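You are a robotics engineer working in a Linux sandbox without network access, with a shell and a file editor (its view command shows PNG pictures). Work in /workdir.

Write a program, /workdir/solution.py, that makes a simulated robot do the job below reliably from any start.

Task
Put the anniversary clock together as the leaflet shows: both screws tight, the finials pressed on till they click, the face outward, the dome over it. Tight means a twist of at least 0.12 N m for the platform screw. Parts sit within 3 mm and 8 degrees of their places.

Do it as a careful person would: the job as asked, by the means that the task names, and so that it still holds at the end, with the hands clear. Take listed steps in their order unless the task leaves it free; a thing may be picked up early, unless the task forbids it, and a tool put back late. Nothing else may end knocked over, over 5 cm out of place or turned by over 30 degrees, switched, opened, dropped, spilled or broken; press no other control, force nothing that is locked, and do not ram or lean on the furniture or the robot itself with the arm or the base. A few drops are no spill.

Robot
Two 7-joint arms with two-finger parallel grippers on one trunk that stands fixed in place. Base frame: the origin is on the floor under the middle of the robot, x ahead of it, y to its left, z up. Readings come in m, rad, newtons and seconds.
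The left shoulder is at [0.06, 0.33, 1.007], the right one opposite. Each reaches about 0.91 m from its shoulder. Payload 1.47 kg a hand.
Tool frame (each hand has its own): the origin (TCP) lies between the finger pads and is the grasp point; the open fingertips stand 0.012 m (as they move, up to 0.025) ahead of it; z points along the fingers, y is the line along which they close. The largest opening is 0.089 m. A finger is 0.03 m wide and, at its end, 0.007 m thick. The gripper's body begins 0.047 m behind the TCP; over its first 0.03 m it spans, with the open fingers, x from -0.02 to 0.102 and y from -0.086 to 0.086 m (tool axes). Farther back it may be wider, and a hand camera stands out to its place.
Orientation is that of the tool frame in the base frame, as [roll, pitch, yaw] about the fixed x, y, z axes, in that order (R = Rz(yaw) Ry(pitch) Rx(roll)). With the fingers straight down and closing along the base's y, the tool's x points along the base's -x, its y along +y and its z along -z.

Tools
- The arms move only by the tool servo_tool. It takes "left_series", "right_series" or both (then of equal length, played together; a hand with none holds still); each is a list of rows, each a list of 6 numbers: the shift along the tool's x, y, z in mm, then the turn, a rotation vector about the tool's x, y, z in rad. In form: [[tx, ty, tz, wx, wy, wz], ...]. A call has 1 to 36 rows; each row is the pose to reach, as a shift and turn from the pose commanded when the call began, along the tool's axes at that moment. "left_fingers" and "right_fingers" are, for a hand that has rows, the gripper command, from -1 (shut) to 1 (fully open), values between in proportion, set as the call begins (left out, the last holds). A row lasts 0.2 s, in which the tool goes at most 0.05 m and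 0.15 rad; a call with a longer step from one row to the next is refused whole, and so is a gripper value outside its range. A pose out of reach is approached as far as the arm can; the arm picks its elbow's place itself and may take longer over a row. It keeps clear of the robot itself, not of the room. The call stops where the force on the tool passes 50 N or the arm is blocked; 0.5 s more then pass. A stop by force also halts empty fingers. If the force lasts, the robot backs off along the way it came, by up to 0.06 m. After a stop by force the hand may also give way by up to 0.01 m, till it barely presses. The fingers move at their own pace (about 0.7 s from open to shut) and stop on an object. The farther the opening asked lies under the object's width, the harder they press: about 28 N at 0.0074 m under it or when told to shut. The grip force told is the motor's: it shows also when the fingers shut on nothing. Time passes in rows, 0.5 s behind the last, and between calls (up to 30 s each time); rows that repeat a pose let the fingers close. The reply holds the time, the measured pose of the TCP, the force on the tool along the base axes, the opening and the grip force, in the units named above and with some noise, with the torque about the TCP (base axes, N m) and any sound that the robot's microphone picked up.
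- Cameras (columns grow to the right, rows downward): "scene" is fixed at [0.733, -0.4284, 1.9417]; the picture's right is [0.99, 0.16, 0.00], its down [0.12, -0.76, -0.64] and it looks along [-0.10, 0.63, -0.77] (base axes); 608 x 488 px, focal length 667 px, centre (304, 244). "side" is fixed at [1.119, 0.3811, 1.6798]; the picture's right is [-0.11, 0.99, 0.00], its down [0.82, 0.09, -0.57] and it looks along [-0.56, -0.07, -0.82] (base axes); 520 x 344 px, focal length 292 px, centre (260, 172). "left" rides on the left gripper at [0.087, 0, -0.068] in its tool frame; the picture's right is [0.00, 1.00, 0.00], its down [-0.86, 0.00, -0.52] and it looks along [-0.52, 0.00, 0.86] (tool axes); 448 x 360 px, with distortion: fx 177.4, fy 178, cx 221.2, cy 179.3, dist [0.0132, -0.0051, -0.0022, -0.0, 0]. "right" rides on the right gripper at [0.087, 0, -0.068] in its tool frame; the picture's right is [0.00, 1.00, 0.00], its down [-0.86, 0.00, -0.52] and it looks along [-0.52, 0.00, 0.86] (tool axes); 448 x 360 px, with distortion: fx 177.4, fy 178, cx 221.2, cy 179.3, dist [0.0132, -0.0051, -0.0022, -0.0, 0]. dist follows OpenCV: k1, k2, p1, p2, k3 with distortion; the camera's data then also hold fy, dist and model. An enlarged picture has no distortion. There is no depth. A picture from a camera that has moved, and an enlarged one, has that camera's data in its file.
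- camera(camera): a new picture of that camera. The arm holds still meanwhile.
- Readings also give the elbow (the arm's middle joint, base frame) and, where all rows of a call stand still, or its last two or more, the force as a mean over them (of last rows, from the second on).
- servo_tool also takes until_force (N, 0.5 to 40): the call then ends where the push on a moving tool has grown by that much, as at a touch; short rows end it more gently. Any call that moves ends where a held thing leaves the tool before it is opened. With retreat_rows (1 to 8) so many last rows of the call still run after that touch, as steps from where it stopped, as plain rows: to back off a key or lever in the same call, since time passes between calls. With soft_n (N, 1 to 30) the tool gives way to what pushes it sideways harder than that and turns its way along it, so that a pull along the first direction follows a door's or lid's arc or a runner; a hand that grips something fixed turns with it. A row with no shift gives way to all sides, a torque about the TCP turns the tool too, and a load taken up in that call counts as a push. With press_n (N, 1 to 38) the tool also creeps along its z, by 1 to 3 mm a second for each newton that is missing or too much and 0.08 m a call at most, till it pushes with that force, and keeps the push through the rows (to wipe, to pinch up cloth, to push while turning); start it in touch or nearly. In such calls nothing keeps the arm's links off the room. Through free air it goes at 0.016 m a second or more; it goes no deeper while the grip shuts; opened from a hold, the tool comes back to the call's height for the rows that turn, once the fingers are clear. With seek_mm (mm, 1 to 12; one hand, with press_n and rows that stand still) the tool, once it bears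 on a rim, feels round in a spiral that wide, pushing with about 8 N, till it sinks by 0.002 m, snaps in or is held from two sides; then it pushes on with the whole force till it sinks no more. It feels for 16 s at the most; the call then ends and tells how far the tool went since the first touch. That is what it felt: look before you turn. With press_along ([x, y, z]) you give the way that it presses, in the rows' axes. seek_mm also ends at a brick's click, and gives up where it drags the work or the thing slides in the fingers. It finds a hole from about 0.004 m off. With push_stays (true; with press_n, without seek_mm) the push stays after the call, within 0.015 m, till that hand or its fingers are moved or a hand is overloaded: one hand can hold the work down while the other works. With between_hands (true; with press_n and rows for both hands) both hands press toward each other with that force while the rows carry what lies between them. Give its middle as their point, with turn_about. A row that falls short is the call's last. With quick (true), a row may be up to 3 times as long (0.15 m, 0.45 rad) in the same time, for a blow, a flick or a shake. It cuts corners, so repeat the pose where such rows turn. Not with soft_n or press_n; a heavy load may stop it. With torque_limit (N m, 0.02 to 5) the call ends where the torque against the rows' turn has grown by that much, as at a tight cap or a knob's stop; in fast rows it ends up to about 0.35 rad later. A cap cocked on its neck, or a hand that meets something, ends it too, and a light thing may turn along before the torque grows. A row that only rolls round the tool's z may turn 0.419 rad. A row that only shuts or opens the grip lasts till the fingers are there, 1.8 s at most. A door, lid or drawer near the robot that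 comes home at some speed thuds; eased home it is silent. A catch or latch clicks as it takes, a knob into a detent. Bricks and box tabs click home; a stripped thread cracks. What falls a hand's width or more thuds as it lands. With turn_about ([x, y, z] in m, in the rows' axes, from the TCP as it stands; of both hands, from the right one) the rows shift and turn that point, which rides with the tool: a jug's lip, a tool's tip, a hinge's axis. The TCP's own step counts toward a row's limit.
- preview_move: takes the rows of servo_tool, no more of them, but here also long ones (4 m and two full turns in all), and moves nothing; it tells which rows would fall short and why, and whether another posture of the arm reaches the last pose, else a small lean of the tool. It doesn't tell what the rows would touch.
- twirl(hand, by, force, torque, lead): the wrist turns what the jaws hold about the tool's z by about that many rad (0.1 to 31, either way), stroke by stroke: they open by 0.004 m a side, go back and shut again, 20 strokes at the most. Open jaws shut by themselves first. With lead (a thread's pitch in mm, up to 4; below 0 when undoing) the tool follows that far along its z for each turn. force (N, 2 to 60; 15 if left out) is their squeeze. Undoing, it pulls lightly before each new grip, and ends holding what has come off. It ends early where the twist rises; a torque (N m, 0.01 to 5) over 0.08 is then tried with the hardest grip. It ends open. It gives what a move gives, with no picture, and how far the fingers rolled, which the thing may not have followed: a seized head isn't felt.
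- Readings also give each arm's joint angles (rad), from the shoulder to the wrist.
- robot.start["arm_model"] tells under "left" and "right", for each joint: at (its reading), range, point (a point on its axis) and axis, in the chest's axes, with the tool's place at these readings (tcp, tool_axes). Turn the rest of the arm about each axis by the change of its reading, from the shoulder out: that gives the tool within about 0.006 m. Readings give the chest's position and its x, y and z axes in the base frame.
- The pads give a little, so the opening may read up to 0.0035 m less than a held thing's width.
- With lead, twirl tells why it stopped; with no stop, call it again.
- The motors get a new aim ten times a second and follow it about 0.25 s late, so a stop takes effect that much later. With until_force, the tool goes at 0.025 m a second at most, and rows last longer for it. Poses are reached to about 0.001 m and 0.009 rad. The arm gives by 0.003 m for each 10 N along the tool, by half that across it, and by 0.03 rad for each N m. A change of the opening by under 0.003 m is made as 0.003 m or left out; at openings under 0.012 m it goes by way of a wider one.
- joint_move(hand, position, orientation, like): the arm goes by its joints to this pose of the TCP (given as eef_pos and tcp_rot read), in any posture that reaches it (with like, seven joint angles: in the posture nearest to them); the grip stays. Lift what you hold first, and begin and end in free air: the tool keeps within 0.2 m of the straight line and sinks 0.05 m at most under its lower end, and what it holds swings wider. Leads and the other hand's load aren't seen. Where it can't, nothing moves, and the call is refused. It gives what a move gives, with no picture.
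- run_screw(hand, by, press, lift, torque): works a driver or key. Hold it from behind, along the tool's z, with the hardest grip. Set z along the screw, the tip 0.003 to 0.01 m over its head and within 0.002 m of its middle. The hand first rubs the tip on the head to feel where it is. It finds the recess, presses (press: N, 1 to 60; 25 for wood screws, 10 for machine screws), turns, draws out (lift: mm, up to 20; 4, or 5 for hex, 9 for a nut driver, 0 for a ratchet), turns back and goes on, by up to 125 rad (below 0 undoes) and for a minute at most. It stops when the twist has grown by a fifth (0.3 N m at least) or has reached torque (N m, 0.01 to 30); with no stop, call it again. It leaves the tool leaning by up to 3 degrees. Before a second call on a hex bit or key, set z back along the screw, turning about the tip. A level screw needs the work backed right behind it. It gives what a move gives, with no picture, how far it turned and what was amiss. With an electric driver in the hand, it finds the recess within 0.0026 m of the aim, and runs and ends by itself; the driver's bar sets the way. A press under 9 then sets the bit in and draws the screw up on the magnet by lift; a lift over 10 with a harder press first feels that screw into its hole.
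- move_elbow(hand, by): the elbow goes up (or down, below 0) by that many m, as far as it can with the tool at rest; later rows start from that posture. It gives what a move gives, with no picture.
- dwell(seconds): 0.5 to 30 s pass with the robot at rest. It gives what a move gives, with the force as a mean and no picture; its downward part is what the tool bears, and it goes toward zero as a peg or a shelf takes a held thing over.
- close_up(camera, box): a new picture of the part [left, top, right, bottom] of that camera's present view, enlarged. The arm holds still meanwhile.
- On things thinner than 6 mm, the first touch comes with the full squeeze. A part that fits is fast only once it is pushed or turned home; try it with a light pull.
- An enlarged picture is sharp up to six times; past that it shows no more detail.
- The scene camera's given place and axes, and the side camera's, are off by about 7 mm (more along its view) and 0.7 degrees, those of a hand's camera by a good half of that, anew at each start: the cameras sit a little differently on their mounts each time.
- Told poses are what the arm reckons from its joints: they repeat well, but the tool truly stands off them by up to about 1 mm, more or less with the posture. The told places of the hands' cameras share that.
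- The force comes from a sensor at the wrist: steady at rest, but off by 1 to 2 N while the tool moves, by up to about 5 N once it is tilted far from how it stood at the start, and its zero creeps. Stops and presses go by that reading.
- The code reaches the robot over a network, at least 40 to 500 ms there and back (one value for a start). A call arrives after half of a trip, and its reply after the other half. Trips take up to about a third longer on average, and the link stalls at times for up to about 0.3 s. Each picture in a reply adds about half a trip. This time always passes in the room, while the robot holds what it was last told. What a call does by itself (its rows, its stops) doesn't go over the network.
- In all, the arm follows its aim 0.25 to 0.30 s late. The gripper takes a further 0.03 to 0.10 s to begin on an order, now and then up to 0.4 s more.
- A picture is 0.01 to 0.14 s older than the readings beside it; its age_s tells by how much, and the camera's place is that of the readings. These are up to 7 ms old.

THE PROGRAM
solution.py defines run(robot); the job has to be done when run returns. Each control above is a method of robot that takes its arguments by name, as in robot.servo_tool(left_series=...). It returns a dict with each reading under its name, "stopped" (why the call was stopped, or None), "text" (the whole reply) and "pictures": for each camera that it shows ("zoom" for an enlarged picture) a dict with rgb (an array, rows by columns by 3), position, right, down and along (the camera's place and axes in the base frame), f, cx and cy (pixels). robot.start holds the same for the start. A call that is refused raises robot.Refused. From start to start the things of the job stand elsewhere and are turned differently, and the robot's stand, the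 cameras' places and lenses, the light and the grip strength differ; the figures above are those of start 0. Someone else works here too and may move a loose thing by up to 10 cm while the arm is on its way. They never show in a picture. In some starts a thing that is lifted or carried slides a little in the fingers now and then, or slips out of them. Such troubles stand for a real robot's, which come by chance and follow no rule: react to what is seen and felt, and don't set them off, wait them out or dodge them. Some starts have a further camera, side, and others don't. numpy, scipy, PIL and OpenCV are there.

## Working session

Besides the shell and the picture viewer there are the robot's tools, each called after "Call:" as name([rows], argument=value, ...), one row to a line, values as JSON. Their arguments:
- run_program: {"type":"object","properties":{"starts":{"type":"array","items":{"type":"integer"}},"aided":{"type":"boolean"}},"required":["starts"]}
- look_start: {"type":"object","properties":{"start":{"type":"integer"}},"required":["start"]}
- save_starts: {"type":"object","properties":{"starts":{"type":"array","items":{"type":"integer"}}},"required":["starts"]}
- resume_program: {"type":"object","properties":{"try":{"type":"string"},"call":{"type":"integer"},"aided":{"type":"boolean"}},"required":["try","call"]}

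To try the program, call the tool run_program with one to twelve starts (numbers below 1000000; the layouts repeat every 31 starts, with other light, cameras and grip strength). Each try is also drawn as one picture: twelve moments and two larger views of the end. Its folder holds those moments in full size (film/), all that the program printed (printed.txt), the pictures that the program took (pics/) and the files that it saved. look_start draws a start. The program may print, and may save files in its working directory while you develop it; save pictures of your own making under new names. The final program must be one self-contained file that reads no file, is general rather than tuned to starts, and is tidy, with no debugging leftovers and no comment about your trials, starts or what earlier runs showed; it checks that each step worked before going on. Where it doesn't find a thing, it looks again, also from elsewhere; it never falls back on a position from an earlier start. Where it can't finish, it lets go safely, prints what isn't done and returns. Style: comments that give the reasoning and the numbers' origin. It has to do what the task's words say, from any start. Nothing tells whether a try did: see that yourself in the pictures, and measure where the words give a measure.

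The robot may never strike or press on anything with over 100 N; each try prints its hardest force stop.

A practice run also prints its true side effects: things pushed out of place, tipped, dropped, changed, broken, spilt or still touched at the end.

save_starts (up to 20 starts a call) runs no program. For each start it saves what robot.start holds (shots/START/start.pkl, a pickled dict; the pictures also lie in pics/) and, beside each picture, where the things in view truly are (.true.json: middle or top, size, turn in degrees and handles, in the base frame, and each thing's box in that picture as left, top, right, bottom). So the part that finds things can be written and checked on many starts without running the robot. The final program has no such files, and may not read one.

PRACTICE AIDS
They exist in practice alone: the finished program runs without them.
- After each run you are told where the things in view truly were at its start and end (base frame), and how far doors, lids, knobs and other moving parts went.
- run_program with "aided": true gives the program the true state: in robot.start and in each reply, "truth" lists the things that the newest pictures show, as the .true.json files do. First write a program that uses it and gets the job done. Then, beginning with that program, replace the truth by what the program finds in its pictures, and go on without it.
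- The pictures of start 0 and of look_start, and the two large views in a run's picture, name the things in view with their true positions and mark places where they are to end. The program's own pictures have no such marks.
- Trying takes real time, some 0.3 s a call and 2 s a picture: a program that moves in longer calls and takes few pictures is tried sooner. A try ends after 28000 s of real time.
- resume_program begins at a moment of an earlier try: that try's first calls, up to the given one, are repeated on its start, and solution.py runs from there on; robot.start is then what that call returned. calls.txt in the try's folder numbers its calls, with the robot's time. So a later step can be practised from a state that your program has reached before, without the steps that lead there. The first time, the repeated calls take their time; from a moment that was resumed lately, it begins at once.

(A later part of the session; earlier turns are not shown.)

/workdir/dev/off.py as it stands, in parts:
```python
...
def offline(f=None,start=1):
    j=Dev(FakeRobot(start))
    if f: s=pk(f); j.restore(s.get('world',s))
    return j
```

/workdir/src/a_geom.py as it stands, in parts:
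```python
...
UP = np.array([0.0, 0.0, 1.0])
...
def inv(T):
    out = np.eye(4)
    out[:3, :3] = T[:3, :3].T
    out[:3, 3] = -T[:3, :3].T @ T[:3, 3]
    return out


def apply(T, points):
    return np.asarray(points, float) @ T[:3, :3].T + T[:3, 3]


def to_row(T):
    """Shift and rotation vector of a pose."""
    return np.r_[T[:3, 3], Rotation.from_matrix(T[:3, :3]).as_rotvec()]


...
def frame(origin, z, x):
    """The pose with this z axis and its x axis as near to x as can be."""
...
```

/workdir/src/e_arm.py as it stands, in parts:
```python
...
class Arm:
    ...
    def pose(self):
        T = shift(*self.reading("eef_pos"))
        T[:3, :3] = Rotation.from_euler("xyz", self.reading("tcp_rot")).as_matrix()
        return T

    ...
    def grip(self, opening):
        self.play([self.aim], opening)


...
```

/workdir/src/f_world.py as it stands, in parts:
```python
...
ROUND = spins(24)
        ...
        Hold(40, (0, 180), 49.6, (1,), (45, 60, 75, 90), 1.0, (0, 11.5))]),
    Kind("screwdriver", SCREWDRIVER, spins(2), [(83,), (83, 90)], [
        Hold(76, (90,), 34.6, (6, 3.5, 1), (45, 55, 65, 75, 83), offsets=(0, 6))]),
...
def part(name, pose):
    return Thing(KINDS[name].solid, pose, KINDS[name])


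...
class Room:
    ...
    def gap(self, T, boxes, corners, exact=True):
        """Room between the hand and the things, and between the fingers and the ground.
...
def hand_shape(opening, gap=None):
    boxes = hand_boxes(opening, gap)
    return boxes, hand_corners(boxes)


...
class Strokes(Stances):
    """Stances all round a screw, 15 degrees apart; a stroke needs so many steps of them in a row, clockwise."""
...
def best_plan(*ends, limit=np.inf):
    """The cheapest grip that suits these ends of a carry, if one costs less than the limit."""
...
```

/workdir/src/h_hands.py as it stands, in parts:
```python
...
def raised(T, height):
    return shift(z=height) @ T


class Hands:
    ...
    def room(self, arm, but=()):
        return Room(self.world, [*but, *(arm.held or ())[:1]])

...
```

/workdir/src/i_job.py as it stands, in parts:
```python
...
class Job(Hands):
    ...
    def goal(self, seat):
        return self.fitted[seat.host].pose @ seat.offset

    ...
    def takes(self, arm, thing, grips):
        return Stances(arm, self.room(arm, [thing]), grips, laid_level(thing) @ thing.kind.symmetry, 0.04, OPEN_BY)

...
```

```bash
cd /workdir; cat src/h_hands.py src/i_job.py
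```

```text
# ---------------------------------------------------------------- looking, picking up and putting down

def raised(T, height):
    return shift(z=height) @ T


class Hands:
    def __init__(self, robot):
        self.robot, self.link = robot, Link(robot)
        self.arms = [Arm(self.link, name) for name in HANDS]
        self.lens = {name: robot.start["pictures"][name] for name in HANDS}
        self.world = None

    # ------------------------------------------------------------ moving

    def room(self, arm, but=()):
        return Room(self.world, [*but, *(arm.held or ())[:1]])

    def move(self, arm, *stations, **options):
        why = arm.go(*stations, **options)
        if why:
            raise Trouble(f"the {arm.name} arm stopped: {why}")

    def park(self, arm):
        """Out of the other arm's way, beside its own shoulder."""
        rest = arm.posed(arm.shoulder + [0.26, 0.14 * np.sign(arm.shoulder[1]), 0.11], -UP, 0)
        if norm(arm.pose[:3, 3] - rest[:3, 3]) > 0.02:
            self.move(arm, *route(arm, self.room(arm), arm.pose, rest, arm.opening))

    def travel(self, arm, goal, *then, opening=None):
        for other in self.arms:
            if other is not arm:
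                self.park(other)
        widest = max(arm.opening, opening or 0)
        self.move(arm, *route(arm, self.room(arm), arm.pose, goal, widest), *then, opening=opening)

    # ------------------------------------------------------------ pictures

    def enlarged(self, arm, centre, half):
        """An undistorted picture of a part of the hand camera's field: its centre and half its height in pixels."""
        size = np.array(self.lens[arm.name]["rgb"].shape[1::-1])
        half = np.clip(half, size[1] / 12, size[1] / 2) * size / size[1]
        centre = np.clip(centre, half, size - half)
        box = [int(round(v)) for v in (*(centre - half), *(centre + half))]
        return self.robot.close_up(camera=arm.name, box=box)["pictures"]["zoom"]

    def view(self, arm, picture):
        view = View(picture, arm.eye)
        view.hidden_by = [(fingers(arm.opening), view.tool)]
        return view

    def snap(self, arm, point, radius):
        lens = self.lens[arm.name]
        x, y, z = apply(inv(arm.pose @ CAMERA_MOUNT @ arm.eye.offset), point)
        scale = lens["f"] / max(z, 0.03)
        centre = np.array([lens["cx"] + x * scale, lens["cy"] + y * scale])
        return self.view(arm, self.enlarged(arm, centre, radius * scale * np.hypot(1, np.hypot(x, y) / z)))

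    def vantage(self, arm, point, radius, earlier=(), distance=None, slant=0.6):
        """A pose from which the camera sees a place freely, and from another side than the earlier views.

        About 35 degrees off the vertical is best: from straight above, flat brass glares white.
        """
        room, out = self.room(arm), azimuth(point - arm.shoulder)
        tools = np.array([arm.posed(point, np.sin(lean) * level(out + side) - np.cos(lean) * UP, twist)
                          for lean, side in [(0, 0)] + list(itertools.product((0.3, 0.55, 0.8, 1.05), (-1, -0.5, 0, 0.5, 1)))
                          for twist in np.arange(-2.4, 2.5, 0.4)])
        options = []
        for far, bearing in itertools.product((1, 1.25, 1.6, 2.1), (0, -0.35)):
            way = far * (distance or max(0.15, 0.09 + 1.3 * radius))
            T = tools.copy()
            T[:, :3, 3] = point - T[:, :3, :3] @ apply(CAMERA_MOUNT, way * np.array([0, np.sin(bearing), np.cos(bearing)]))
            sight = (T @ CAMERA_MOUNT)[:, :3, 3] - point
            sight /= lengths(sight)[:, None]
            cost = (arm.strain(T) + 2 * np.abs(np.arccos(sight[:, 2]) - slant) + 1.5 * (far - 1)
                    + 0.5 * lengths(T[:, :3, 3] - arm.pose[:3, 3]))
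            for view in earlier:
                cost += 3 * np.maximum(0.8 - np.arccos(np.clip(sight @ unit(view.pose[:3, 3] - point), -1, 1)), 0)
            options += [(c, pose, s, way) for c, pose, s in zip(cost, T, sight) if np.isfinite(c)]
        best = np.inf, None
        for cost, T, sight, way in sorted(options, key=lambda option: option[0]):
            if cost >= best[0]:
                break
            along = (room.coarse - point) @ sight
            aside = lengths(room.coarse - point - np.outer(along, sight))
            cost += 2 * ((along > radius + 0.008) & (along < way) & (aside < min(radius, 0.02) + 0.006)).any()
            if cost < best[0] and room.free(arm, T, FULL_OPENING if arm.held is None else arm.opening) > 0.015:
                best = cost, T
        if best[1] is None:
            raise Trouble("no place to look from")
        return best[1]

    def look(self, arm, point, radius, earlier=(), margin=0.012, **wishes):
        self.travel(arm, self.vantage(arm, point, radius, earlier, **wishes), opening=None if arm.held else FULL_OPENING)
        return self.snap(arm, point, radius + margin)

    def refit(self, thing, views, prior=FREE, reach=3 * MM, pose=None):
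        """The thing's pose by these views, and how much of its outline they bear out."""
        others = self.world.near(thing.middle, thing.solid.radius + 0.06, [thing] + [a.held[0] for a in self.arms if a.held])
        return fit(thing.solid, thing.pose if pose is None else pose, views, prior, others, reach)

    # ------------------------------------------------------------ picking up

    def pick(self, plan, thing, views):
        arm, grip = plan.arm, plan.grip
        spin = inv(thing.pose) @ plan.taken
        self.travel(arm, backed(plan.taken @ grip.pose, 0.04),
                    backed(plan.taken @ grip.pose, 0.022), opening=grip.width + OPEN_BY + 0.01)
        # A last look, for someone may have moved it meanwhile.
        view = self.snap(arm, thing.middle, thing.solid.radius + 0.008)
        pose, share = self.refit(thing, views + [view])
        _, there = self.refit(thing, [view], belief([3e-4] * 3 + [0.02] * 3), MM, pose)
        self.note("last look", thing, pose, [view], share, there)
        if there < 0.35:
            raise Trouble(f"the {thing.kind.name} is no longer where it was")
        thing.pose = pose
        goal = pose @ spin @ grip.pose
        self.move(arm, backed(goal, 0.02), backed(goal, 0.012), opening=grip.width + OPEN_BY, step=0.008)
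        self.move(arm, goal, step=3 * MM, until_force=6)
        arm.grip(max(grip.width - 0.008, 0))
        self.note("grip", thing.kind.name, grip.width, arm.opening, to_row(inv(goal) @ arm.pose) * 1000)
        if abs(arm.opening - grip.width) > 1.6 * MM:
            raise Trouble(f"the fingers closed to {arm.opening / MM:.1f} mm on the {thing.kind.name}")
        # The pads centre the part and square it up; only its place and lean in their plane stay as they were.
        at_point = inv(grip.pose) @ shift(*grip.point)
        at_point[:3, :3] = np.eye(3)
        error = to_row(inv(at_point) @ inv(arm.pose) @ pose @ spin @ grip.pose @ at_point) * [1, 0, 1, 0, 1, 0]
        arm.held = thing, at_point @ from_row(error) @ inv(at_point) @ inv(grip.pose)
        self.move(arm, backed(arm.aim, 0.012), backed(arm.aim, 0.04), step=0.012)

    def in_hand(self, arm, grip):
        """Look at the held part, and allow for any slide in the fingers."""
        thing, pose = arm.held
        if abs(arm.opening - grip.width) > 2.5 * MM:
            raise Trouble(f"the {thing.kind.name} has slipped")
        view = self.snap(arm, apply(arm.pose @ pose, thing.solid.middle), thing.solid.radius + 0.005)
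        pads = inv(pose) @ shift(*apply(pose, grip.point))
        seen, share = self.refit(thing, [view], belief([6e-4, 2e-4, 15e-4, 0.008, 0.03, 0.008], pads), 2 * MM,
                                 view.tool @ pose)
        self.note("in hand", thing, seen, [view], share, to_row(inv(pads) @ inv(pose) @ inv(view.tool) @ seen @ pads) * 1000)
        arm.held = thing, inv(view.tool) @ seen

    def let_go(self, arm, grip, rise):
        thing, pose = arm.held
        thing.pose = arm.pose @ pose
        arm.grip(grip.width + LET_GO_BY)
        arm.held = None
        self.move(arm, raised(arm.aim, 0.01), raised(arm.aim, rise), step=0.015)

    def set_down(self, plan):
        arm, solid = plan.arm, plan.arm.held[0].solid

        def tool(height):
            return raised(plan.put @ inv(arm.held[1]), height)

        self.travel(arm, tool(0.03), tool(0.008))
        self.in_hand(arm, plan.grip)
        why = arm.go(tool(-0.002), step=1.5 * MM, until_force=3)
        self.note("set down", bool(why), (arm.pose[:3, 3] - tool(0)[:3, 3]) * 1000)
        self.let_go(arm, plan.grip, 0.04)

    def note(self, *what):
        pass


# ---------------------------------------------------------------- the job

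class Seat:
    """Where a part goes on its host (mm), and how far above that place it meets its socket, pin or rod."""

    def __init__(self, name, host, place, entry):
        self.kind, self.host, self.offset, self.entry = KINDS[name], host, shift(*np.array(place) * MM), entry * MM
        self.thing = None


def leaflet_steps():
    platform = PLINTH + PILLAR_HEIGHT
    return [Seat("pendulum", "base", (0, 0, PLINTH), 7),
            *[Seat("weight", "pendulum", (x * ARM_PIN, y * ARM_PIN, ARM_TOP), 13.3)
              for x, y in ((1, 1), (-1, -1), (1, -1), (-1, 1))],
            *[Seat("pillar", "base", (s * ROD, 0, PLINTH), ROD_TOP - PLINTH) for s in SIDES],
            Seat("platform", "base", (0, 0, platform), ROD_TOP - platform),
            *[Seat("screw", "base", (s * ROD, 0, platform + PLATFORM_THICK - SHANK), SHANK) for s in SIDES],
            Seat("movement", "platform", (0, 0, PLATFORM_THICK), 8.3),
            *[Seat("finial", "movement", (s * 17, 2, CASE_TOP), 6.5) for s in SIDES],
            Seat("face", "movement", (0, -13, 3), 18.3),
            Seat("dome", "base", (0, 0, LEDGE), 152)]


def laid_level(thing):
    """The same pose for a round part, spun so that its y axis is level: pads then close level on it too."""
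    T = thing.pose
    if thing.kind.round and abs(T[2, 2]) < 0.9995:
        return frame(T[:3, 3], T[:3, 2], UP)
    return T


class Job(Hands):
    def __init__(self, robot):
        super().__init__(robot)
        self.seats, self.fitted = leaflet_steps(), {}

    def goal(self, seat):
        return self.fitted[seat.host].pose @ seat.offset

    def examine(self, arm, thing):
        views = []
        for _ in range(2):
            views.append(self.look(arm, thing.middle, thing.solid.radius, views))
        pose, share = self.refit(thing, views, reach=4 * MM)
        pose, share = self.refit(thing, views, reach=1.5 * MM, pose=pose)
        self.note("examine", thing, pose, views, share)
        if share < 0.5:
            raise Trouble(f"the {thing.kind.name} is not where it was")
        thing.pose = pose
        return views

    # ------------------------------------------------------------ planning

    def takes(self, arm, thing, grips):
        return Stances(arm, self.room(arm, [thing]), grips, laid_level(thing) @ thing.kind.symmetry, 0.04, OPEN_BY)

    def puts(self, arm, thing, seat):
        grips = [g for g in seat.kind.grips if seat.kind.name != "screw" or g.axial and g.width < 0.01]
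        turns = spins(2) if seat.kind.name == "movement" else seat.kind.symmetry
        return Stances(arm, self.room(arm, [thing]), grips, self.goal(seat) @ turns, seat.entry + 0.025, LET_GO_BY)

    def spots(self, thing, arms):
        """Free, flat places between the boards' outer corners, where these arms work at ease; and their costs."""
        world, radius = self.world, thing.solid.radius
        corners = np.vstack([apply(b.pose, b.solid.pieces[0].points)[:, :2] for b in world.boards])
        x, y = (np.arange(low, high, 0.01) for low, high in zip(corners.min(0), corners.max(0)))
        places = np.array(list(itertools.product(x, y, [0])))
        rim = ConvexHull(corners).equations
        places = places[(places[:, :2] @ rim[:, :2].T + rim[:, 2]).max(1) < -radius]
        places[:, 2] = world.ground(places)
        points = Room(world, [thing]).fine
        room = cKDTree(points[:, :2]).query(places[:, :2])[0] - radius
        tall = cKDTree(points[points[:, 2] > world.table + 0.05, :2]).query(places[:, :2])[0]
        cost = 10 * np.maximum(0.04 - room, 0) + 8 * np.maximum(0.11 - tall, 0) + np.where(room < 0.006, np.inf, 0)
        for arm in arms:
            cost += 12 * np.maximum(lengths((places - arm.shoulder)[:, :2]) - 0.65, 0)
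        cost += 0.5 * lengths(places - thing.middle)
        chosen = []
        for i in np.argsort(cost):
            if len(chosen) < 6 and np.isfinite(cost[i]) and all(norm(places[i] - places[k]) > 0.035 for k in chosen):
                chosen.append(i)
        return places[chosen], cost[chosen]

    def staging_plan(self, arm, thing, fitter):
        """Set the part down in a handier rest, or at least at a handier place."""
        kind = thing.kind
        now, off = kind.nearest_rest(thing.pose)
        rests = [(rest, 2.5 * k) for k, rest in enumerate(kind.rests[:now + 1])]
        if kind.name == "screw" and now == 2:
            # Too far over to be righted in one go; let go at 65 degrees, it falls onto shank and flange.
            rests.append((kind.resting(65), 3.0))
        places, costs = self.spots(thing, {arm, fitter})
        options = [(shift(*place) @ yaw @ rest, cost + more + 4 * (rest is kind.rests[now] and off < 0.05
                                                                     and norm(place - thing.middle) < 0.07))
                   for place, cost in zip(places, costs) for rest, more in rests for yaw in ROUND]
        if not options:
            return Plan()
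        poses, costs = map(np.array, zip(*options))
        plan = best_plan(self.takes(arm, thing, kind.grips),
                         Stances(arm, self.room(arm, [thing]), kind.grips, poses, 0.03, LET_GO_BY, costs))
        plan.staged = True
        return plan

    def plan(self, arms, thing, seat):
        """Straight to its seat if that is nearly as easy as the seat allows; else by way of a second grip."""
        puts = {arm: self.puts(arm, thing, seat) for arm in self.arms}
        ideal = cheapest(best_plan(put) for put in puts.values())
        if ideal.arm is None:
            raise Trouble(f"no hand can get to the {seat.kind.name}'s place")
        plan = cheapest(best_plan(self.takes(arm, thing, puts[arm].grips), puts[arm]) for arm in arms)
        if plan.cost > ideal.cost + 1.5:
            detour = cheapest(self.staging_plan(arm, thing, ideal.arm) for arm in arms)
            if detour.cost + ideal.cost + 1.0 < plan.cost:
                plan = detour
        self.note("plan", seat.kind.name, ideal.arm.name, ideal.cost, plan.arm and plan.arm.name, plan.cost, plan.staged,
                  plan.grip and to_row(inv(plan.grip.pose)) * 1000)
        if plan.arm is None:
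            raise Trouble(f"no hand can take the {seat.kind.name} as it lies")
        return plan

    def bring(self, thing, seat):
        """One carry: to the seat, or to a place for a better grip."""
        arm = self.plan(self.arms, thing, seat).arm
        views = self.examine(arm, thing)
        plan = self.plan([arm], thing, seat)
        self.pick(plan, thing, views)
        if plan.staged:
            self.set_down(plan)
        else:
            self.insert(plan, seat)

    # ------------------------------------------------------------ fitting

    def measure_host(self, arm, seat):
        """Fit the base, and the part that this seat is on, in the held part's own view."""
        base, host = self.fitted["base"], self.fitted[seat.host]
        load = [(arm.held[0].solid, arm.pose @ arm.held[1])]
        view = self.snap(arm, apply(base.pose, [0, 0, 0.035]), 0.085)
        view.hidden_by += load
        pose, share = self.refit(base, [view], belief([0.002, 0.002, 3e-4, 1e-3, 1e-3, 0.03]))
        self.note("base", base, pose, [view], share, to_row(inv(base.pose) @ pose) * 1000)
        if share < 0.4:
            raise Trouble("the base is not where it was")
        self.world.shift_with_load(base, pose)
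        if host is not base:
            view = self.snap(arm, apply(host.pose, host.solid.middle * [1, 1, 0.7]), host.solid.radius * 0.85)
            view.hidden_by += load
            pose, share = self.refit(host, [view], belief([6e-4, 6e-4, 2e-4, 0.003, 0.003, 0.06]), 2.5 * MM)
            self.note("host", host, pose, [view], share, to_row(inv(host.pose) @ pose) * 1000)
            self.world.shift_with_load(host, pose)

    def line_up(self, arm, goal):
        """Come straight down to a pose. The joints stick by up to 0.7 mm, but hardly sideways after such a move."""
        for _ in range(4):
            self.move(arm, raised(goal, 0.008), goal, step=0.008)
            off = apply(arm.pose, arm.held[1][:3, 3]) - apply(goal, arm.held[1][:3, 3])
            self.note("line up", off * 1000)
            if norm(off[:2]) < 0.35 * MM:
                break

    def insert(self, plan, seat):
        arm, grip, thing = plan.arm, plan.grip, plan.arm.held[0]
        spin = inv(self.goal(seat)) @ plan.put

        def tool(height):
            return raised(self.goal(seat) @ spin @ inv(arm.held[1]), height)

        self.travel(arm, tool(seat.entry + 0.025), tool(seat.entry + 0.012))
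        self.in_hand(arm, grip)
        self.measure_host(arm, seat)
        self.line_up(arm, tool(seat.entry + 0.003))
        self.lower(arm, seat, tool)
        self.let_go(arm, grip, 0.04)
        thing.host, seat.thing = self.fitted[seat.host], thing
        thing.pose = self.goal(seat) @ spin
        self.fitted[thing.kind.name] = thing

    def lower(self, arm, seat, tool):
        """Down onto the seat: gently, then firmly enough for a chamfer to guide the part, then feeling round."""
        def short_by():
            return (arm.pose[:3, 3] - tool(0)[:3, 3])[2]

        for force in (4, 10):
            poses = [arm.aim]
            for height, step in ((seat.entry - 0.004, 1.2 * MM), (0.002, 5 * MM), (-0.003 - 0.0003 * force, MM)):
                if height < short_by() - MM:
                    poses += arm.between(poses[-1], tool(height), step)
            why = arm.play(poses[1:], until_force=force)
            self.note("lowered", bool(why), (arm.pose[:3, 3] - tool(0)[:3, 3]) * 1000, arm.reading("force"))
            if short_by() < 1.3 * MM:
                return
        why = arm.play([arm.aim] * 2, press_n=8, seek_mm=3, press_along=[float(v) for v in -arm.pose[2, :3]])
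        self.note("sought", why, (arm.pose[:3, 3] - tool(0)[:3, 3]) * 1000, arm.reading("force"))
        if short_by() > 1.3 * MM:
            raise Trouble(f"the {seat.kind.name} does not go down")
```

```bash
cd /workdir; cat dev/build.py dev/dbg.py dev/p1.py dev/e1.py dev/off.py dev/tools.py dev/mont.py; cat /tmp/t.py
```

```text
import glob,sys,pickle,base64
src=''.join(open(f).read() for f in sorted(glob.glob('/workdir/src/*.py'))).rstrip()+'\n'
for f in sys.argv[1:]:
    if f.endswith('.pkl'): src+='\nimport pickle,base64\nSTATE=base64.b64decode(%r)\n'%base64.b64encode(open(f,'rb').read())
    elif '=' in f: src+='\n'+f+'\n'
    else: src+='\n\n'+open(f).read()
compile(src,'solution.py','exec'); open('/workdir/solution.py','w').write(src); print(len(src.splitlines()),'lines')
import pickle, time, traceback
np.set_printoptions(suppress=True, linewidth=200, precision=2)
def overlay(view,items,others=()):
    im=view.rgb[:,:,::-1].copy()
    for solid,T in items:
        pl,n,wi,wo=outline(view,solid,T,others,4)
        for p,w in zip(view.project(apply(T,pl)),wi):
            cv2.circle(im,(int(round(p[0]*16)),int(round(p[1]*16))),8,(255,0,255) if w==BRASS else (0,0,255),-1,cv2.LINE_AA,4)
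    return im
class Counted:
    def __init__(s,r): s.r=r; s.n=globals().get('CALL0',0); s.start=r.start; s.Refused=r.Refused; s.truth=r.start.get('truth')
    def __getattr__(s,k):
        f=getattr(s.r,k)
        def g(**a):
            s.n+=1; out=f(**a)
            if out.get('truth'): s.truth=out['truth']
            if k not in('close_up','servo_tool','camera'): print('   #%d'%s.n,k,a,'->',{q:v for q,v in out.items() if not q.startswith(('left','right','chest','text','pictures','truth'))})
            elif out.get('heard') or (out.get('stopped') and 'until_force' not in a): print('   #%d'%s.n,k,'heard',out.get('heard'),'stopped',out.get('stopped'))
            return out
        return g
class Noting:
    def note(self,tag,*a):
        if len(a)>=3 and isinstance(a[0],Thing):
            th,T,views=a[:3]; nm=th.kind.name if th.kind else 'board'
            others=self.world.near(th.middle,th.solid.radius+.06,[th]+[x.held[0] for x in self.arms if x.held])
            for k,v in enumerate(views):
                f='n%04d_%s_%s%d'%(self.robot.n,tag.replace(' ',''),nm,k)
                cv2.imwrite(f+'.jpg',overlay(v,[(th.solid,T)],others))
                if globals().get('KEEP'): pickle.dump(dict(rgb=v.rgb,f=v.f,c=v.centre,told=v.told,off=v.eye.offset,gains=v.eye.gains,T=T,T0=th.pose,name=nm,w=[x.opening for x in self.arms if x.eye is v.eye],world=self.state()),open(f+'.pkl','wb'))
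            a=(nm,(apply(T,th.solid.middle)*1000).round(1),'tilt %.1f'%np.degrees(angle(T[:3,2],UP)))+a[3:]
        print('#%d t=%.0f'%(self.robot.n,self.link.reply['t']),tag,*[round(x,4) if isinstance(x,float) else x for x in a])
    def state(self):
        P=self.world.parts
        return dict(n=self.robot.n,table=self.world.table,boards=[b.pose for b in self.world.boards],scenery=[b.pose for b in self.world.scenery],parts=[(p.kind.name,p.pose,P.index(p.host) if p.host else None) for p in P],
          seats=[P.index(s.thing) if s.thing else None for s in self.seats],fitted={k:P.index(v) for k,v in self.fitted.items()},eyes=[(a.eye.offset,a.eye.gains) for a in self.arms],
          lens={h:{k:self.lens[h][k] for k in('f','cx','cy')} for h in HANDS})
    def save(self,name): pickle.dump(self.state(),open('s%04d_%s.pkl'%(self.robot.n,name),'wb'))
    def restore(self,s):
        W=self.world=World(s['table']); W.boards=[Thing(b,T) for b,T in zip((LEFT_BOARD,RIGHT_BOARD),s['boards'])]; W.scenery=[Thing(LEAFLET,T) for T in s['scenery']]
        P=W.parts=[part(n,T) for n,T,h in s['parts']]
        for p,(n,T,h) in zip(P,s['parts']): p.host=None if h is None else P[h]
        for q,i in zip(self.seats,s['seats']): q.thing=None if i is None else P[i]
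        self.fitted={k:P[i] for k,i in s['fitted'].items()}
        for a,(o,g) in zip(self.arms,s['eyes']): a.eye.offset,a.eye.gains=o,g
def begin(cls,robot):
    r=Counted(robot); s=pickle.loads(STATE) if 'STATE' in globals() else None
    if s: r.n=s['n']; r.start=dict(r.start); r.start['pictures']={h:dict(s['lens'][h],rgb=np.zeros((360,448,3),np.uint8)) for h in HANDS}
    j=cls(r)
    if s: j.restore(s)
    return j,s
NAMES={'clock base':'base','pendulum':'pendulum','pendulum weight':'weight','pillar':'pillar','platform':'platform','clock movement':'movement','clock face':'face','clear dome':'dome','platform screw':'screw','finial':'finial'}
class Dev(Noting,Job):
    def truths(j):
        tr=[]
        for c in ('scene','side','left','right'):
            try: t=j.robot.camera(camera=c)['truth']
            except j.robot.Refused: continue
            t=t['things'] if isinstance(t,dict) else t
            tr+=[x for x in t if not any(x['name']==y['name'] and norm(np.array(x['centre'])-y['centre'])<.003 for y in tr)]
        return tr
    def relocate(j,th):
        ps=[p for p in j.world.parts if p.kind is th.kind and p is not th]
        new=[t for t in j.truths() if NAMES.get(t['name'])==th.kind.name and all(norm((p.middle-t['centre'])[:2])>.006 for p in ps)]
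        print('relocate',th.kind.name,[(t['centre'],t['tilt']) for t in new]); t=min(new,key=lambda t:norm(th.middle-t['centre'])); c=np.array(t['centre'])
        th.pose=shift(*(c-th.middle))@th.pose
        arm=min(j.arms,key=lambda a:norm(a.shoulder-c)); views=[]
        for _ in range(2): views.append(j.look(arm,c,th.solid.radius,views))
        best=0,None
        for a in (np.arange(12)*np.pi/6 if t['tilt'] else [0]):
            for b in ([0] if th.kind.round else np.radians(t['yaw']+np.array([0,90,180,270]))):
                T=shift(*c)@turn(*(level(a)*np.radians(t['tilt'])))@turn(z=b)@shift(*-th.solid.middle)
                T,sh=j.refit(th,views,pose=T)
                if sh>best[0]: best=sh,T
        th.pose=best[1]; j.note('relocated',th,th.pose,views,best[0])
def from_truth(j):
    W=j.world=World(.74); R=turn(z=-np.pi/2)
    W.boards=[Thing(LEFT_BOARD,shift(.6792,.3896,.748)@R),Thing(RIGHT_BOARD,shift(.6798,-.2198,.748)@R)]
def run(robot):
    j,s=begin(Dev,robot)
    for k in SEATS:
        seat=j.seats[k]
        th=next((p for p in j.world.parts if p.kind is seat.kind and not p.host),None)
        for n in range(6):
            if seat.thing: break
            j.save('seat%d'%k)
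            try: j.bring(th,seat)
            except Trouble as e:
                print('TROUBLE',e)
                if 'left the tool' not in str(e) and 'where it was' not in str(e): raise
                for a in j.arms:
                    if a.held: a.held=None; a.go(raised(a.aim,.05),opening=a.opening+.02)
                j.relocate(th)
    j.save('end')
class Dev(Noting,Job): pass
def run(robot):
    j,s=begin(Dev,robot); arm=j.arms[1]
    arm.go(raised(arm.pose,.05),opening=.089)
    scr=[p for p in j.world.parts if p.kind.name=='screw'][0]; seat=j.seats[8]
    j.world.shift_with_load(j.fitted['base'],shift(-.001,-.0015)@j.fitted['base'].pose)
    scr.pose=j.goal(seat); scr.host=j.fitted['base']; seat.thing=scr
    d=part('screwdriver',frame([.589,-.2074,.7552],[0,1,.12],UP)); j.world.parts.append(d)
    grips=[g for g in d.kind.grips if g.pose[2,0]>0]
    def planned(a): return best_plan(j.takes(a,d,grips),*[Strokes(a,j.room(a,[d]),grips,raised(j.goal(q),.006)@ROUND,.012,0) for q in j.seats[8:10]])
    plans=[planned(a) for a in j.arms]
    for p in plans: print(p.cost,p.grip and to_row(inv(p.grip.pose))*1000)
    arm=cheapest(plans).arm; views=j.examine(arm,d); plan=planned(arm); j.pick(plan,d,views)
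    spin=inv(j.goal(seat))@plan.poses[1]; spin[:3,3]=0
    tool=lambda h: raised(j.goal(seat)@spin@inv(arm.held[1]),h+.0078)
    j.travel(arm,tool(.03),tool(.012)); j.in_hand(arm,plan.grip); j.measure_host(arm,seat)
    j.line_up(arm,tool(.003)); j.save('hover')
    def pic(n):
        v=j.snap(arm,apply(j.goal(seat),[0,0,.012]),.014); cv2.imwrite(n+'.png',overlay(v,[(SCREWDRIVER,v.tool@arm.held[1]),(SCREW,j.goal(seat))]))
        t=j.robot.truth; t=t['things'] if isinstance(t,dict) else t
        return [x['yaw'] for x in t if x['name'] in('platform screw','clock base')][:2]
    def st(n):
        tip=apply(arm.pose,arm.held[1][:3,3]); F=arm.reading('force'); tq=arm.reading('ft_torque')+np.cross(arm.pose[:3,3]-tip,F)
        print(n,(tip-apply(j.goal(seat),[0,0,.0078]))*1000,F,'tz %.3f'%tq[2],'w %.1f'%(arm.opening*1000),j.link.reply['stopped'] and 'stop',pic(n))
    st('hover'); arm.go(tool(-.006),step=.001,until_force=4); st('touch')
    down=[float(v) for v in -arm.pose[2,:3]]; tip=[float(v) for v in arm.held[1][:3,3]]
    for k in range(18):
        arm.use('servo_tool',**{arm.name+'_series':[[0,0,0]+[v*a for v in down] for a in (.04,.08,.12)]},press_n=9,press_along=down,turn_about=tip,push_stays=True); st('s%02d'%k)
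        tipw=apply(arm.pose,arm.held[1][:3,3])
        if abs((arm.reading('ft_torque')+np.cross(arm.pose[:3,3]-tipw,arm.reading('force')))[2])>.4: break
exec(open('/workdir/dev/tools.py').read()); load(); exec(open('/workdir/dev/dbg.py').read().replace('def overlay','def overlay2').replace('overlay(v','overlay2(v'))
class Dev(Noting,Job): pass
class FakeRobot:
    Refused=RuntimeError
    def __init__(s,start=1): s.start=pk('/workdir/shots/%d/start.pkl'%start); s.n=0
def offline(f=None,start=1):
    j=Dev(FakeRobot(start))
    if f: s=pk(f); j.restore(s.get('world',s))
    return j
import glob,pickle,sys,os,time
def load(names=None):
    for f in sorted(glob.glob('/workdir/src/*.py')):
        if names is None or os.path.basename(f)[0] in names: exec(compile(open(f).read(),f,'exec'),globals())
def overlay(view,items,sc=1,others=()):
    im=cv2.resize(view.rgb[:,:,::-1].copy(),None,fx=sc,fy=sc,interpolation=cv2.INTER_CUBIC)
    for solid,T in items:
        pl,n,wi,wo=outline(view,solid,T,others,3)
        for p,w in zip(view.project(apply(T,pl)),wi):
            cv2.circle(im,(int(round(((p[0]+.5)*sc-.5)*16)),int(round(((p[1]+.5)*sc-.5)*16))),8,[(255,0,255),(0,0,255),(0,255,0),(0,255,255),(0,0,255),(255,255,255)][w],-1,cv2.LINE_AA,4)
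    return im
def montage(ims,n,f='/tmp/a.png',sc=1):
    h=max(i.shape[0] for i in ims); w=max(i.shape[1] for i in ims)
    ims=[np.pad(i,((0,h-i.shape[0]),(0,w-i.shape[1]),(0,0))) for i in ims]
    while len(ims)%n: ims.append(np.zeros_like(ims[0]))
    m=np.vstack([np.hstack(ims[i:i+n]) for i in range(0,len(ims),n)])
    cv2.imwrite(f,m if sc==1 else cv2.resize(m,None,fx=sc,fy=sc,interpolation=cv2.INTER_AREA))
def pk(f): return pickle.load(open(f,'rb'))
def joint(models,params,groups,eyes,free,iters=6,reach0=12,fixed_eyes=False,verbose=True):
    """groups: list of [modelname, T, views, doubt, others]; fits poses, eye offsets and the free geometry params together."""
    guess=[g[1] for g in groups]; p0=dict(params)
    for it in range(iters):
        reach=int(max(3,reach0*0.6**it)); ng=len(groups); N=6*ng+6*len(eyes)+len(free)
        H=np.zeros((N,N)); gv=np.zeros(N); res=[]
        base={n:models[n](params) for n in {g[0] for g in groups}}
        pert={n:[models[n]({**params,k:params[k]+0.1}) for k in free] for n in base}
        for gi,(name,T,views,doubt,others) in enumerate(groups):
            s=slice(6*gi,6*gi+6); H[s,s]+=np.diag(1/doubt**2); gv[s]-=to_row(inv(guess[gi])@T)/doubt**2
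            for v in views:
                b=outline(v,base[name],T,others,4)
                if len(b[0])<4: continue
                off,w,J,Jc=edge_equations(v,T,b,reach)
                A=np.zeros((len(off),N)); A[:,s]=J
                if not fixed_eyes: e=eyes.index(v.eye); A[:,6*ng+6*e:6*ng+6*e+6]=Jc
                C=inv(v.pose)@T
                own=np.argmin([np.abs(p.distance(b[0]))+(p.stuff!=b[2])*1. for p in base[name].pieces],0)
                sup=lambda S:np.array([(v.pixels(apply(C,p.points))@b[1].T).max(0) for p in S.pieces])[own,np.arange(len(own))]
                s0=sup(base[name])
                for k in range(len(free)): A[:,N-len(free)+k]=(sup(pert[name][k])-s0)/0.1
                res.append(off[w>.3]); w=w/(1+(off/(0.3*reach))**2)/(0.5*reach)
                H+=A.T@(A*w[:,None]); gv+=A.T@(w*off)
        for e,eye in enumerate(eyes):
            s=slice(6*ng+6*e,6*ng+6*e+6); d=np.array([.004]*3+[.007]*3); H[s,s]+=np.diag(1/d**2)
            if not fixed_eyes: gv[s]-=to_row(eye.offset)/d**2
        for k,n in enumerate(free): i=N-len(free)+k; H[i,i]+=1; gv[i]-=params[n]-p0[n]
        x=np.linalg.solve(H,gv); sd=np.sqrt(np.diag(np.linalg.inv(H)))
        for gi,g in enumerate(groups): g[1]=g[1]@from_row(x[6*gi:6*gi+6])
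        for e,eye in enumerate(eyes): eye.offset=eye.offset@from_row(x[6*ng+6*e:6*ng+6*e+6])
        for k,n in enumerate(free): params[n]+=x[N-len(free)+k]
        r=np.concatenate(res)
    if verbose:
        print('median |res| px %.2f'%np.median(np.abs(r)),'n',len(r))
        if not fixed_eyes:
            for e,eye in enumerate(eyes): print(' eye',(to_row(eye.offset)*1000).round(2),'sd',(sd[6*ng+6*e:6*ng+6*e+6]*1000).round(2))
        print(' ',', '.join('%s=%.2f(%.2f)'%(n,params[n],sd[N-len(free)+k]) for k,n in enumerate(free)))
def hough(views,T,rs,zs,arc=1.3):
    A=np.zeros((len(zs),len(rs)))
    for v in views:
        g=cv2.GaussianBlur(np.log(v.rgb.astype(np.float32)+20),(0,0),.8); m=np.sqrt((cv2.Sobel(g,-1,1,0)**2+cv2.Sobel(g,-1,0,1)**2).sum(2)); m=np.minimum(m,.8)
        a=azimuth(apply(inv(T),v.pose[:3,3]))+np.linspace(-arc,arc,40)
        R,Z,Aa=np.meshgrid(rs,zs,a); P=np.stack([R*np.cos(Aa),R*np.sin(Aa),Z],-1)*MM
        uv=v.project(apply(T,P)).astype(np.float32).reshape(len(zs),-1,2)
        A+=cv2.remap(m,uv,None,cv2.INTER_LINEAR).reshape(R.shape).mean(2)
    A=(A-A.min())/(A.max()-A.min()); im=cv2.applyColorMap((A[::-1]*255).astype(np.uint8),cv2.COLORMAP_INFERNO)
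    pk_=np.argwhere((A==ndimage.maximum_filter(A,7))&(A>.45)); print([(round(float(rs[j]),1),round(float(zs[i]),1),round(float(A[i,j]),2)) for i,j in pk_])
    return im
def loadview(f,eye=None):
    d=pk(f); e=eye or Eye(); 
    if eye is None: e.offset,e.gains=d['off'],d['gains']
    T=d['told']; return View(dict(rgb=d['rgb'],f=d['f'],cx=d['c'][0],cy=d['c'][1],position=T[:3,3],along=T[:3,2],right=T[:3,0]),e)
def facing(v,T,xs,ys,ppm=8):
    """rectify on the plane through T's z axis that faces the camera; columns = z (mm), rows = across"""
    F=frame(T[:3,3],T[:3,2],np.cross(T[:3,2],v.pose[:3,3]-T[:3,3]))
    Z,X=np.meshgrid(np.arange(xs[0],xs[1],1/ppm),np.arange(ys[0],ys[1],1/ppm))
    uv=v.project(apply(F,np.stack([X,0*X,Z],-1)*MM)).astype(np.float32); im=cv2.remap(v.rgb[:,:,::-1].copy(),uv,None,cv2.INTER_CUBIC)
    for z in range(int(np.ceil(xs[0]/10))*10,xs[1],10):
        for x in range(int(np.ceil(ys[0]/5))*5,ys[1],5): cv2.circle(im,(int((z-xs[0])*ppm),int((x-ys[0])*ppm)),1,(0,0,255),-1)
        cv2.putText(im,str(z),(int((z-xs[0])*ppm),12),0,.4,(0,0,255))
    return im
import sys,cv2,numpy as np,glob
# usage: mont.py ncol scale files...
n=int(sys.argv[1]); sc=float(sys.argv[2]); fs=sys.argv[3:]
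ims=[cv2.imread(f) for f in fs]; h,w=ims[0].shape[:2]; h=int(h*sc); w=int(w*sc)
out=[]
for f,i in zip(fs,ims):
    s=min(w/i.shape[1],h/i.shape[0]); j=cv2.resize(i,None,fx=s,fy=s,interpolation=cv2.INTER_AREA if s<1 else cv2.INTER_CUBIC)[:h,:w]
    c=np.zeros((h,w,3),np.uint8); c[:j.shape[0],:j.shape[1]]=j
    cv2.putText(c,f.split('/')[-1][:-4],(3,12),0,0.42,(255,0,255),1); out.append(c)
while len(out)%n: out.append(np.zeros((h,w,3),np.uint8))
cv2.imwrite('/tmp/a.png',np.vstack([np.hstack(out[i:i+n]) for i in range(0,len(out),n)]))
exec(open('/workdir/dev/off.py').read())
j=offline('/workdir/runs/022_start1/s0078_seat8.pkl')
d=part('screwdriver',frame([.589,-.2074,.7552],[0,1,.12],UP)); j.world.parts.append(d)
print(len(d.kind.grips)); grips=[g for g in d.kind.grips if g.pose[2,0]>0]; print(len(grips))
for a in j.arms:
    t=j.takes(a,d,grips); S=[Strokes(a,j.room(a,[d]),grips,raised(j.goal(q),.006)@ROUND,.012,0) for q in j.seats[8:10]]
    for g in range(0,len(grips),4): print(a.name,np.degrees(angle(-grips[g].pose[:3,2],UP)).round(),t.bound[g].round(2),t.best(g),[s.best(g) for s in S],''.join('x' if np.isfinite(v) else '.' for v in S[0].rough[g]))
```

View /workdir/start0/pics/000_scene.png

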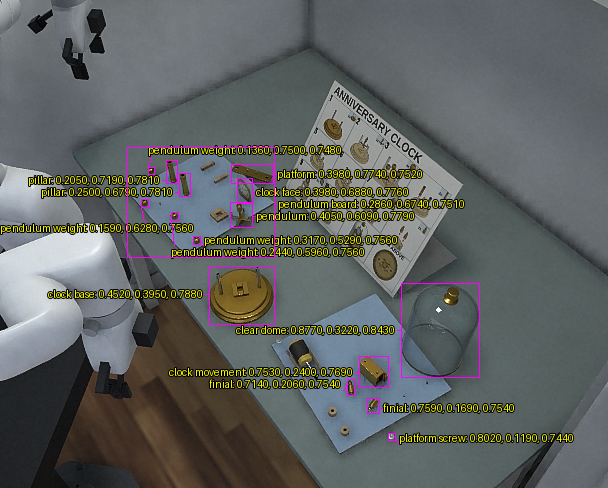

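```bash
cd /workdir; cat > /tmp/t.py <<'EOF'
exec(open('/workdir/dev/off.py').read())
j=offline('/workdir/runs/022_start1/s0078_seat8.pkl')
d=part('screwdriver',frame([.589,-.2074,.7552],[0,1,.12],UP)); j.world.parts.append(d)
print(apply(inv(j.world.boards[1].pose),apply(d.pose,[[0,0,0],[0,0,.076],[0,0,.095]]))*1000)
grips=[g for g in d.kind.grips if g.pose[2,0]>0]; print(len(grips))
a=j.arms[1]
t=j.takes(a,d,grips)
for g in range(0,len(grips),2):
    k=int(np.argmin(t.rough[g])); shape=hand_shape(grips[g].width+t.spare,grips[g].width)
    print(to_row(inv(grips[g].pose))*1000,t.rough[g],np.array(t.room.gap(t.tools[g,k],*shape))*1000, apply(inv(j.world.boards[1].pose),t.tools[g,k][:3,3])*1000)
EOF
python /tmp/t.py; ls runs/008_start1 | head -80
```

```text
[[ -12.4   -90.8     7.2 ]
 [ -87.86  -90.8    16.26]
 [-106.72  -90.8    18.52]]
45
[ -68.88    0.     50.49    0.   2007.13    0.  ] [0.33  inf] [-26.18   6.59] [-93.58 -90.8   33.71]
[ -68.88    0.     55.49    0.   2007.13    0.  ] [0.33  inf] [-27.84  11.34] [-95.14 -90.8   38.46]
[ -74.88    0.     52.99    0.   2007.13    0.  ] [0.33  inf] [-26.88   7.09] [-100.06  -90.8    34.22]
[ -62.88    0.     50.49    0.   2007.13    0.  ] [0.33  inf] [-25.02   8.46] [-87.88 -90.8   35.58]
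[ -62.88    0.     55.49    0.   2007.13    0.  ] [0.33  inf] [-26.4   13.21] [-89.44 -90.8   40.33]
[ -73.41    0.     40.54    0.   1832.6     0.  ] [0.19  inf] [-12.8   11.06] [-90.82 -90.8   36.91]
[ -79.41    0.     38.04    0.   1832.6     0.  ] [0.19  inf] [-16.89   7.73] [-96.4  -90.8   33.59]
[ -79.41    0.     43.04    0.   1832.6     0.  ] [0.19  inf] [-14.71  12.68] [-97.11 -90.8   38.54]
[ -67.41    0.     40.54    0.   1832.6     0.  ] [0.19  inf] [-11.58  11.91] [-84.88 -90.8   37.77]
[ -53.74    0.     72.11    0.   2356.19    0.  ] [0.64  inf] [-20.66   3.04] [-99.21 -90.8   30.7 ]
[ -53.74    0.     77.11    0.   2356.19    0.  ] [0.64  inf] [-19.76   6.98] [-102.3   -90.8    34.63]
[ -59.74    0.     74.61    0.   2356.19    0.  ] [0.64  inf] [-20.64   1.3 ] [-105.47  -90.8    28.96]
[ -47.74    0.     72.11    0.   2356.19    0.  ] [0.64  inf] [-23.23   6.75] [-94.49 -90.8   34.41]
[ -47.74    0.     77.11    0.   2356.19    0.  ] [0.64  inf] [-23.23  10.68] [-97.58 -90.8   38.34]
[ -75.43    0.     30.13    0.   1692.97    0.  ] [0.1 inf] [-4.88 12.72] [-87.92 -90.8   37.13]
[ -81.43    0.     27.63    0.   1692.97    0.  ] [0.1 inf] [-3.25 10.21] [-93.91 -90.8   34.61]
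[ -81.43    0.     32.63    0.   1692.97    0.  ] [0.1 inf] [-0.81 15.21] [-93.92 -90.8   39.61]
[ -69.43    0.     30.13    0.   1692.97    0.  ] [0.1 inf] [-6.26 12.74] [-81.92 -90.8   37.14]
[ -62.26    0.     61.96    0.   2181.66    0.  ] [0.48  inf] [-25.12   4.81] [-96.53 -90.8   32.45]
[ -62.26    0.     66.96    0.   2181.66    0.  ] [0.48  inf] [-24.82   9.22] [-98.89 -90.8   36.86]
[ -68.26    0.     64.46    0.   2181.66    0.  ] [0.48  inf] [-20.4    4.18] [-103.    -90.8    31.82]
[ -56.26    0.     61.96    0.   2181.66    0.  ] [0.48  inf] [-27.18   7.64] [-91.24 -90.8   35.28]
[ -56.26    0.     66.96    0.   2181.66    0.  ] [0.48  inf] [-24.82  12.05] [-93.6  -90.8   39.69]
boardl.pkl
boardl.png
boardr.pkl
boardr.png
call00.pkl
call00.png
call01.pkl
call01.png
call02.pkl
call02.png
call03.pkl
call03.png
call04.pkl
call04.png
call05.pkl
call05.png
call06.pkl
call06.png
call07.pkl
call07.png
call08.pkl
call08.png
call09.pkl
call09.png
calls.txt
calr00.pkl
calr00.png
calr02.pkl
calr02.png
calr03.pkl
calr03.png
calr05.pkl
calr05.png
calr06.pkl
calr06.png
calr07.pkl
calr07.png
calr08.pkl
calr08.png
calr09.pkl
calr09.png
face0.pkl
face0.png
face3.pkl
face3.png
film
film.png
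fingl00.pkl
fingl00.png
fingl01.pkl
fingl01.png
fingl10.pkl
fingl10.png
fingl11.pkl
fingl11.png
fingl21.pkl
fingl21.png
fingl31.pkl
fingl31.png
fingr00.pkl
fingr00.png
fingr01.pkl
fingr01.png
fingr10.pkl
fingr10.png
fingr11.pkl
fingr11.png
fingr21.pkl
fingr21.png
fingr31.pkl
fingr31.png
finial0.pkl
finial0.png
finial3.pkl
finial3.png
movement0.pkl
movement0.png
movement1.pkl
movement1.png
movement3.pkl
```

```bash
cd /workdir; cat >> /tmp/t.py <<'EOF'
for p in j.world.things: print(p.kind and p.kind.name,(p.middle*1000).round())
EOF
python /tmp/t.py | tail -22
```

```text
[ -56.26    0.     61.96    0.   2181.66    0.  ] [0.48  inf] [-27.18   7.64] [-91.24 -90.8   35.28]
[ -56.26    0.     66.96    0.   2181.66    0.  ] [0.48  inf] [-24.82  12.05] [-93.6  -90.8   39.69]
None [679. 390. 749.]
None [ 680. -220.  750.]
None [950.  80. 883.]
base [605.  30. 788.]
pendulum [605.  30. 797.]
weight [554. 402. 756.]
weight [556. 458. 756.]
weight [644. 371. 756.]
weight [685. 451. 756.]
pillar [594. -11. 799.]
pillar [616.  70. 799.]
platform [605.  30. 838.]
movement [ 659. -340.  770.]
face [765. 315. 777.]
dome [ 721. -163.  845.]
screw [ 580. -229.  752.]
screw [ 539. -291.  744.]
finial [ 800. -317.  754.]
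finial [ 868. -168.  746.]
screwdriver [ 589. -160.  761.]
```

View /workdir/shots/1/pics/000_scene.png

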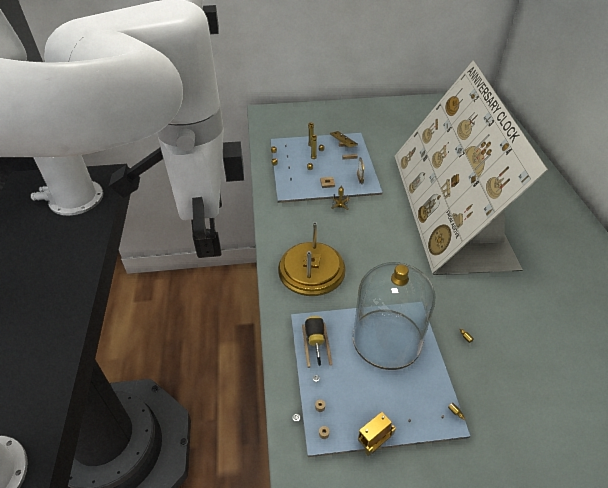

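```bash
cd /workdir; sed -i 's/Kind("screwdriver", SCREWDRIVER, spins(2), \[(83,), (83, 90)\]/Kind("screwdriver", SCREWDRIVER, ROUND, [(83,)]/' src/f_world.py; cat > /tmp/t.py <<'EOF'
exec(open('/workdir/dev/off.py').read())
j=offline('/workdir/runs/022_start1/s0078_seat8.pkl')
d=part('screwdriver',frame([.589,-.2074,.7552],[0,1,.12],UP)); j.world.parts.append(d)
grips=[g for g in d.kind.grips if g.pose[2,0]>0]; print(len(grips))
for a in j.arms:
    t0=time.time()
    p=best_plan(j.takes(a,d,grips),*[Strokes(a,j.room(a,[d]),grips,raised(j.goal(q),.006)@ROUND,.012,0) for q in j.seats[8:10]])
    print(p.cost,p.grip and to_row(inv(p.grip.pose))*1000,time.time()-t0)
    if p.arm:
        for T in p.poses: print(to_row(T@p.grip.pose), (T@p.grip.pose)[:3,2])
EOF
python /tmp/t.py;  python dev/build.py dev/dbg.py dev/e1.py runs/022_start1/s0078_seat8.pkl
```

```text
45
4.438522299247656 [ -75.43    0.     32.63    0.   1692.97    0.  ] 1.13383150100708
[ 0.58 -0.13  0.79  2.11  2.05  0.27] [ 0.26 -0.01 -0.97]
[ 0.58 -0.03  0.92 -1.88 -0.78 -1.66] [ 0.7   0.7  -0.12]
[ 0.6   0.05  0.92 -1.88 -0.78 -1.66] [ 0.7   0.7  -0.12]
inf None 0.34670138359069824
1512 lines
```

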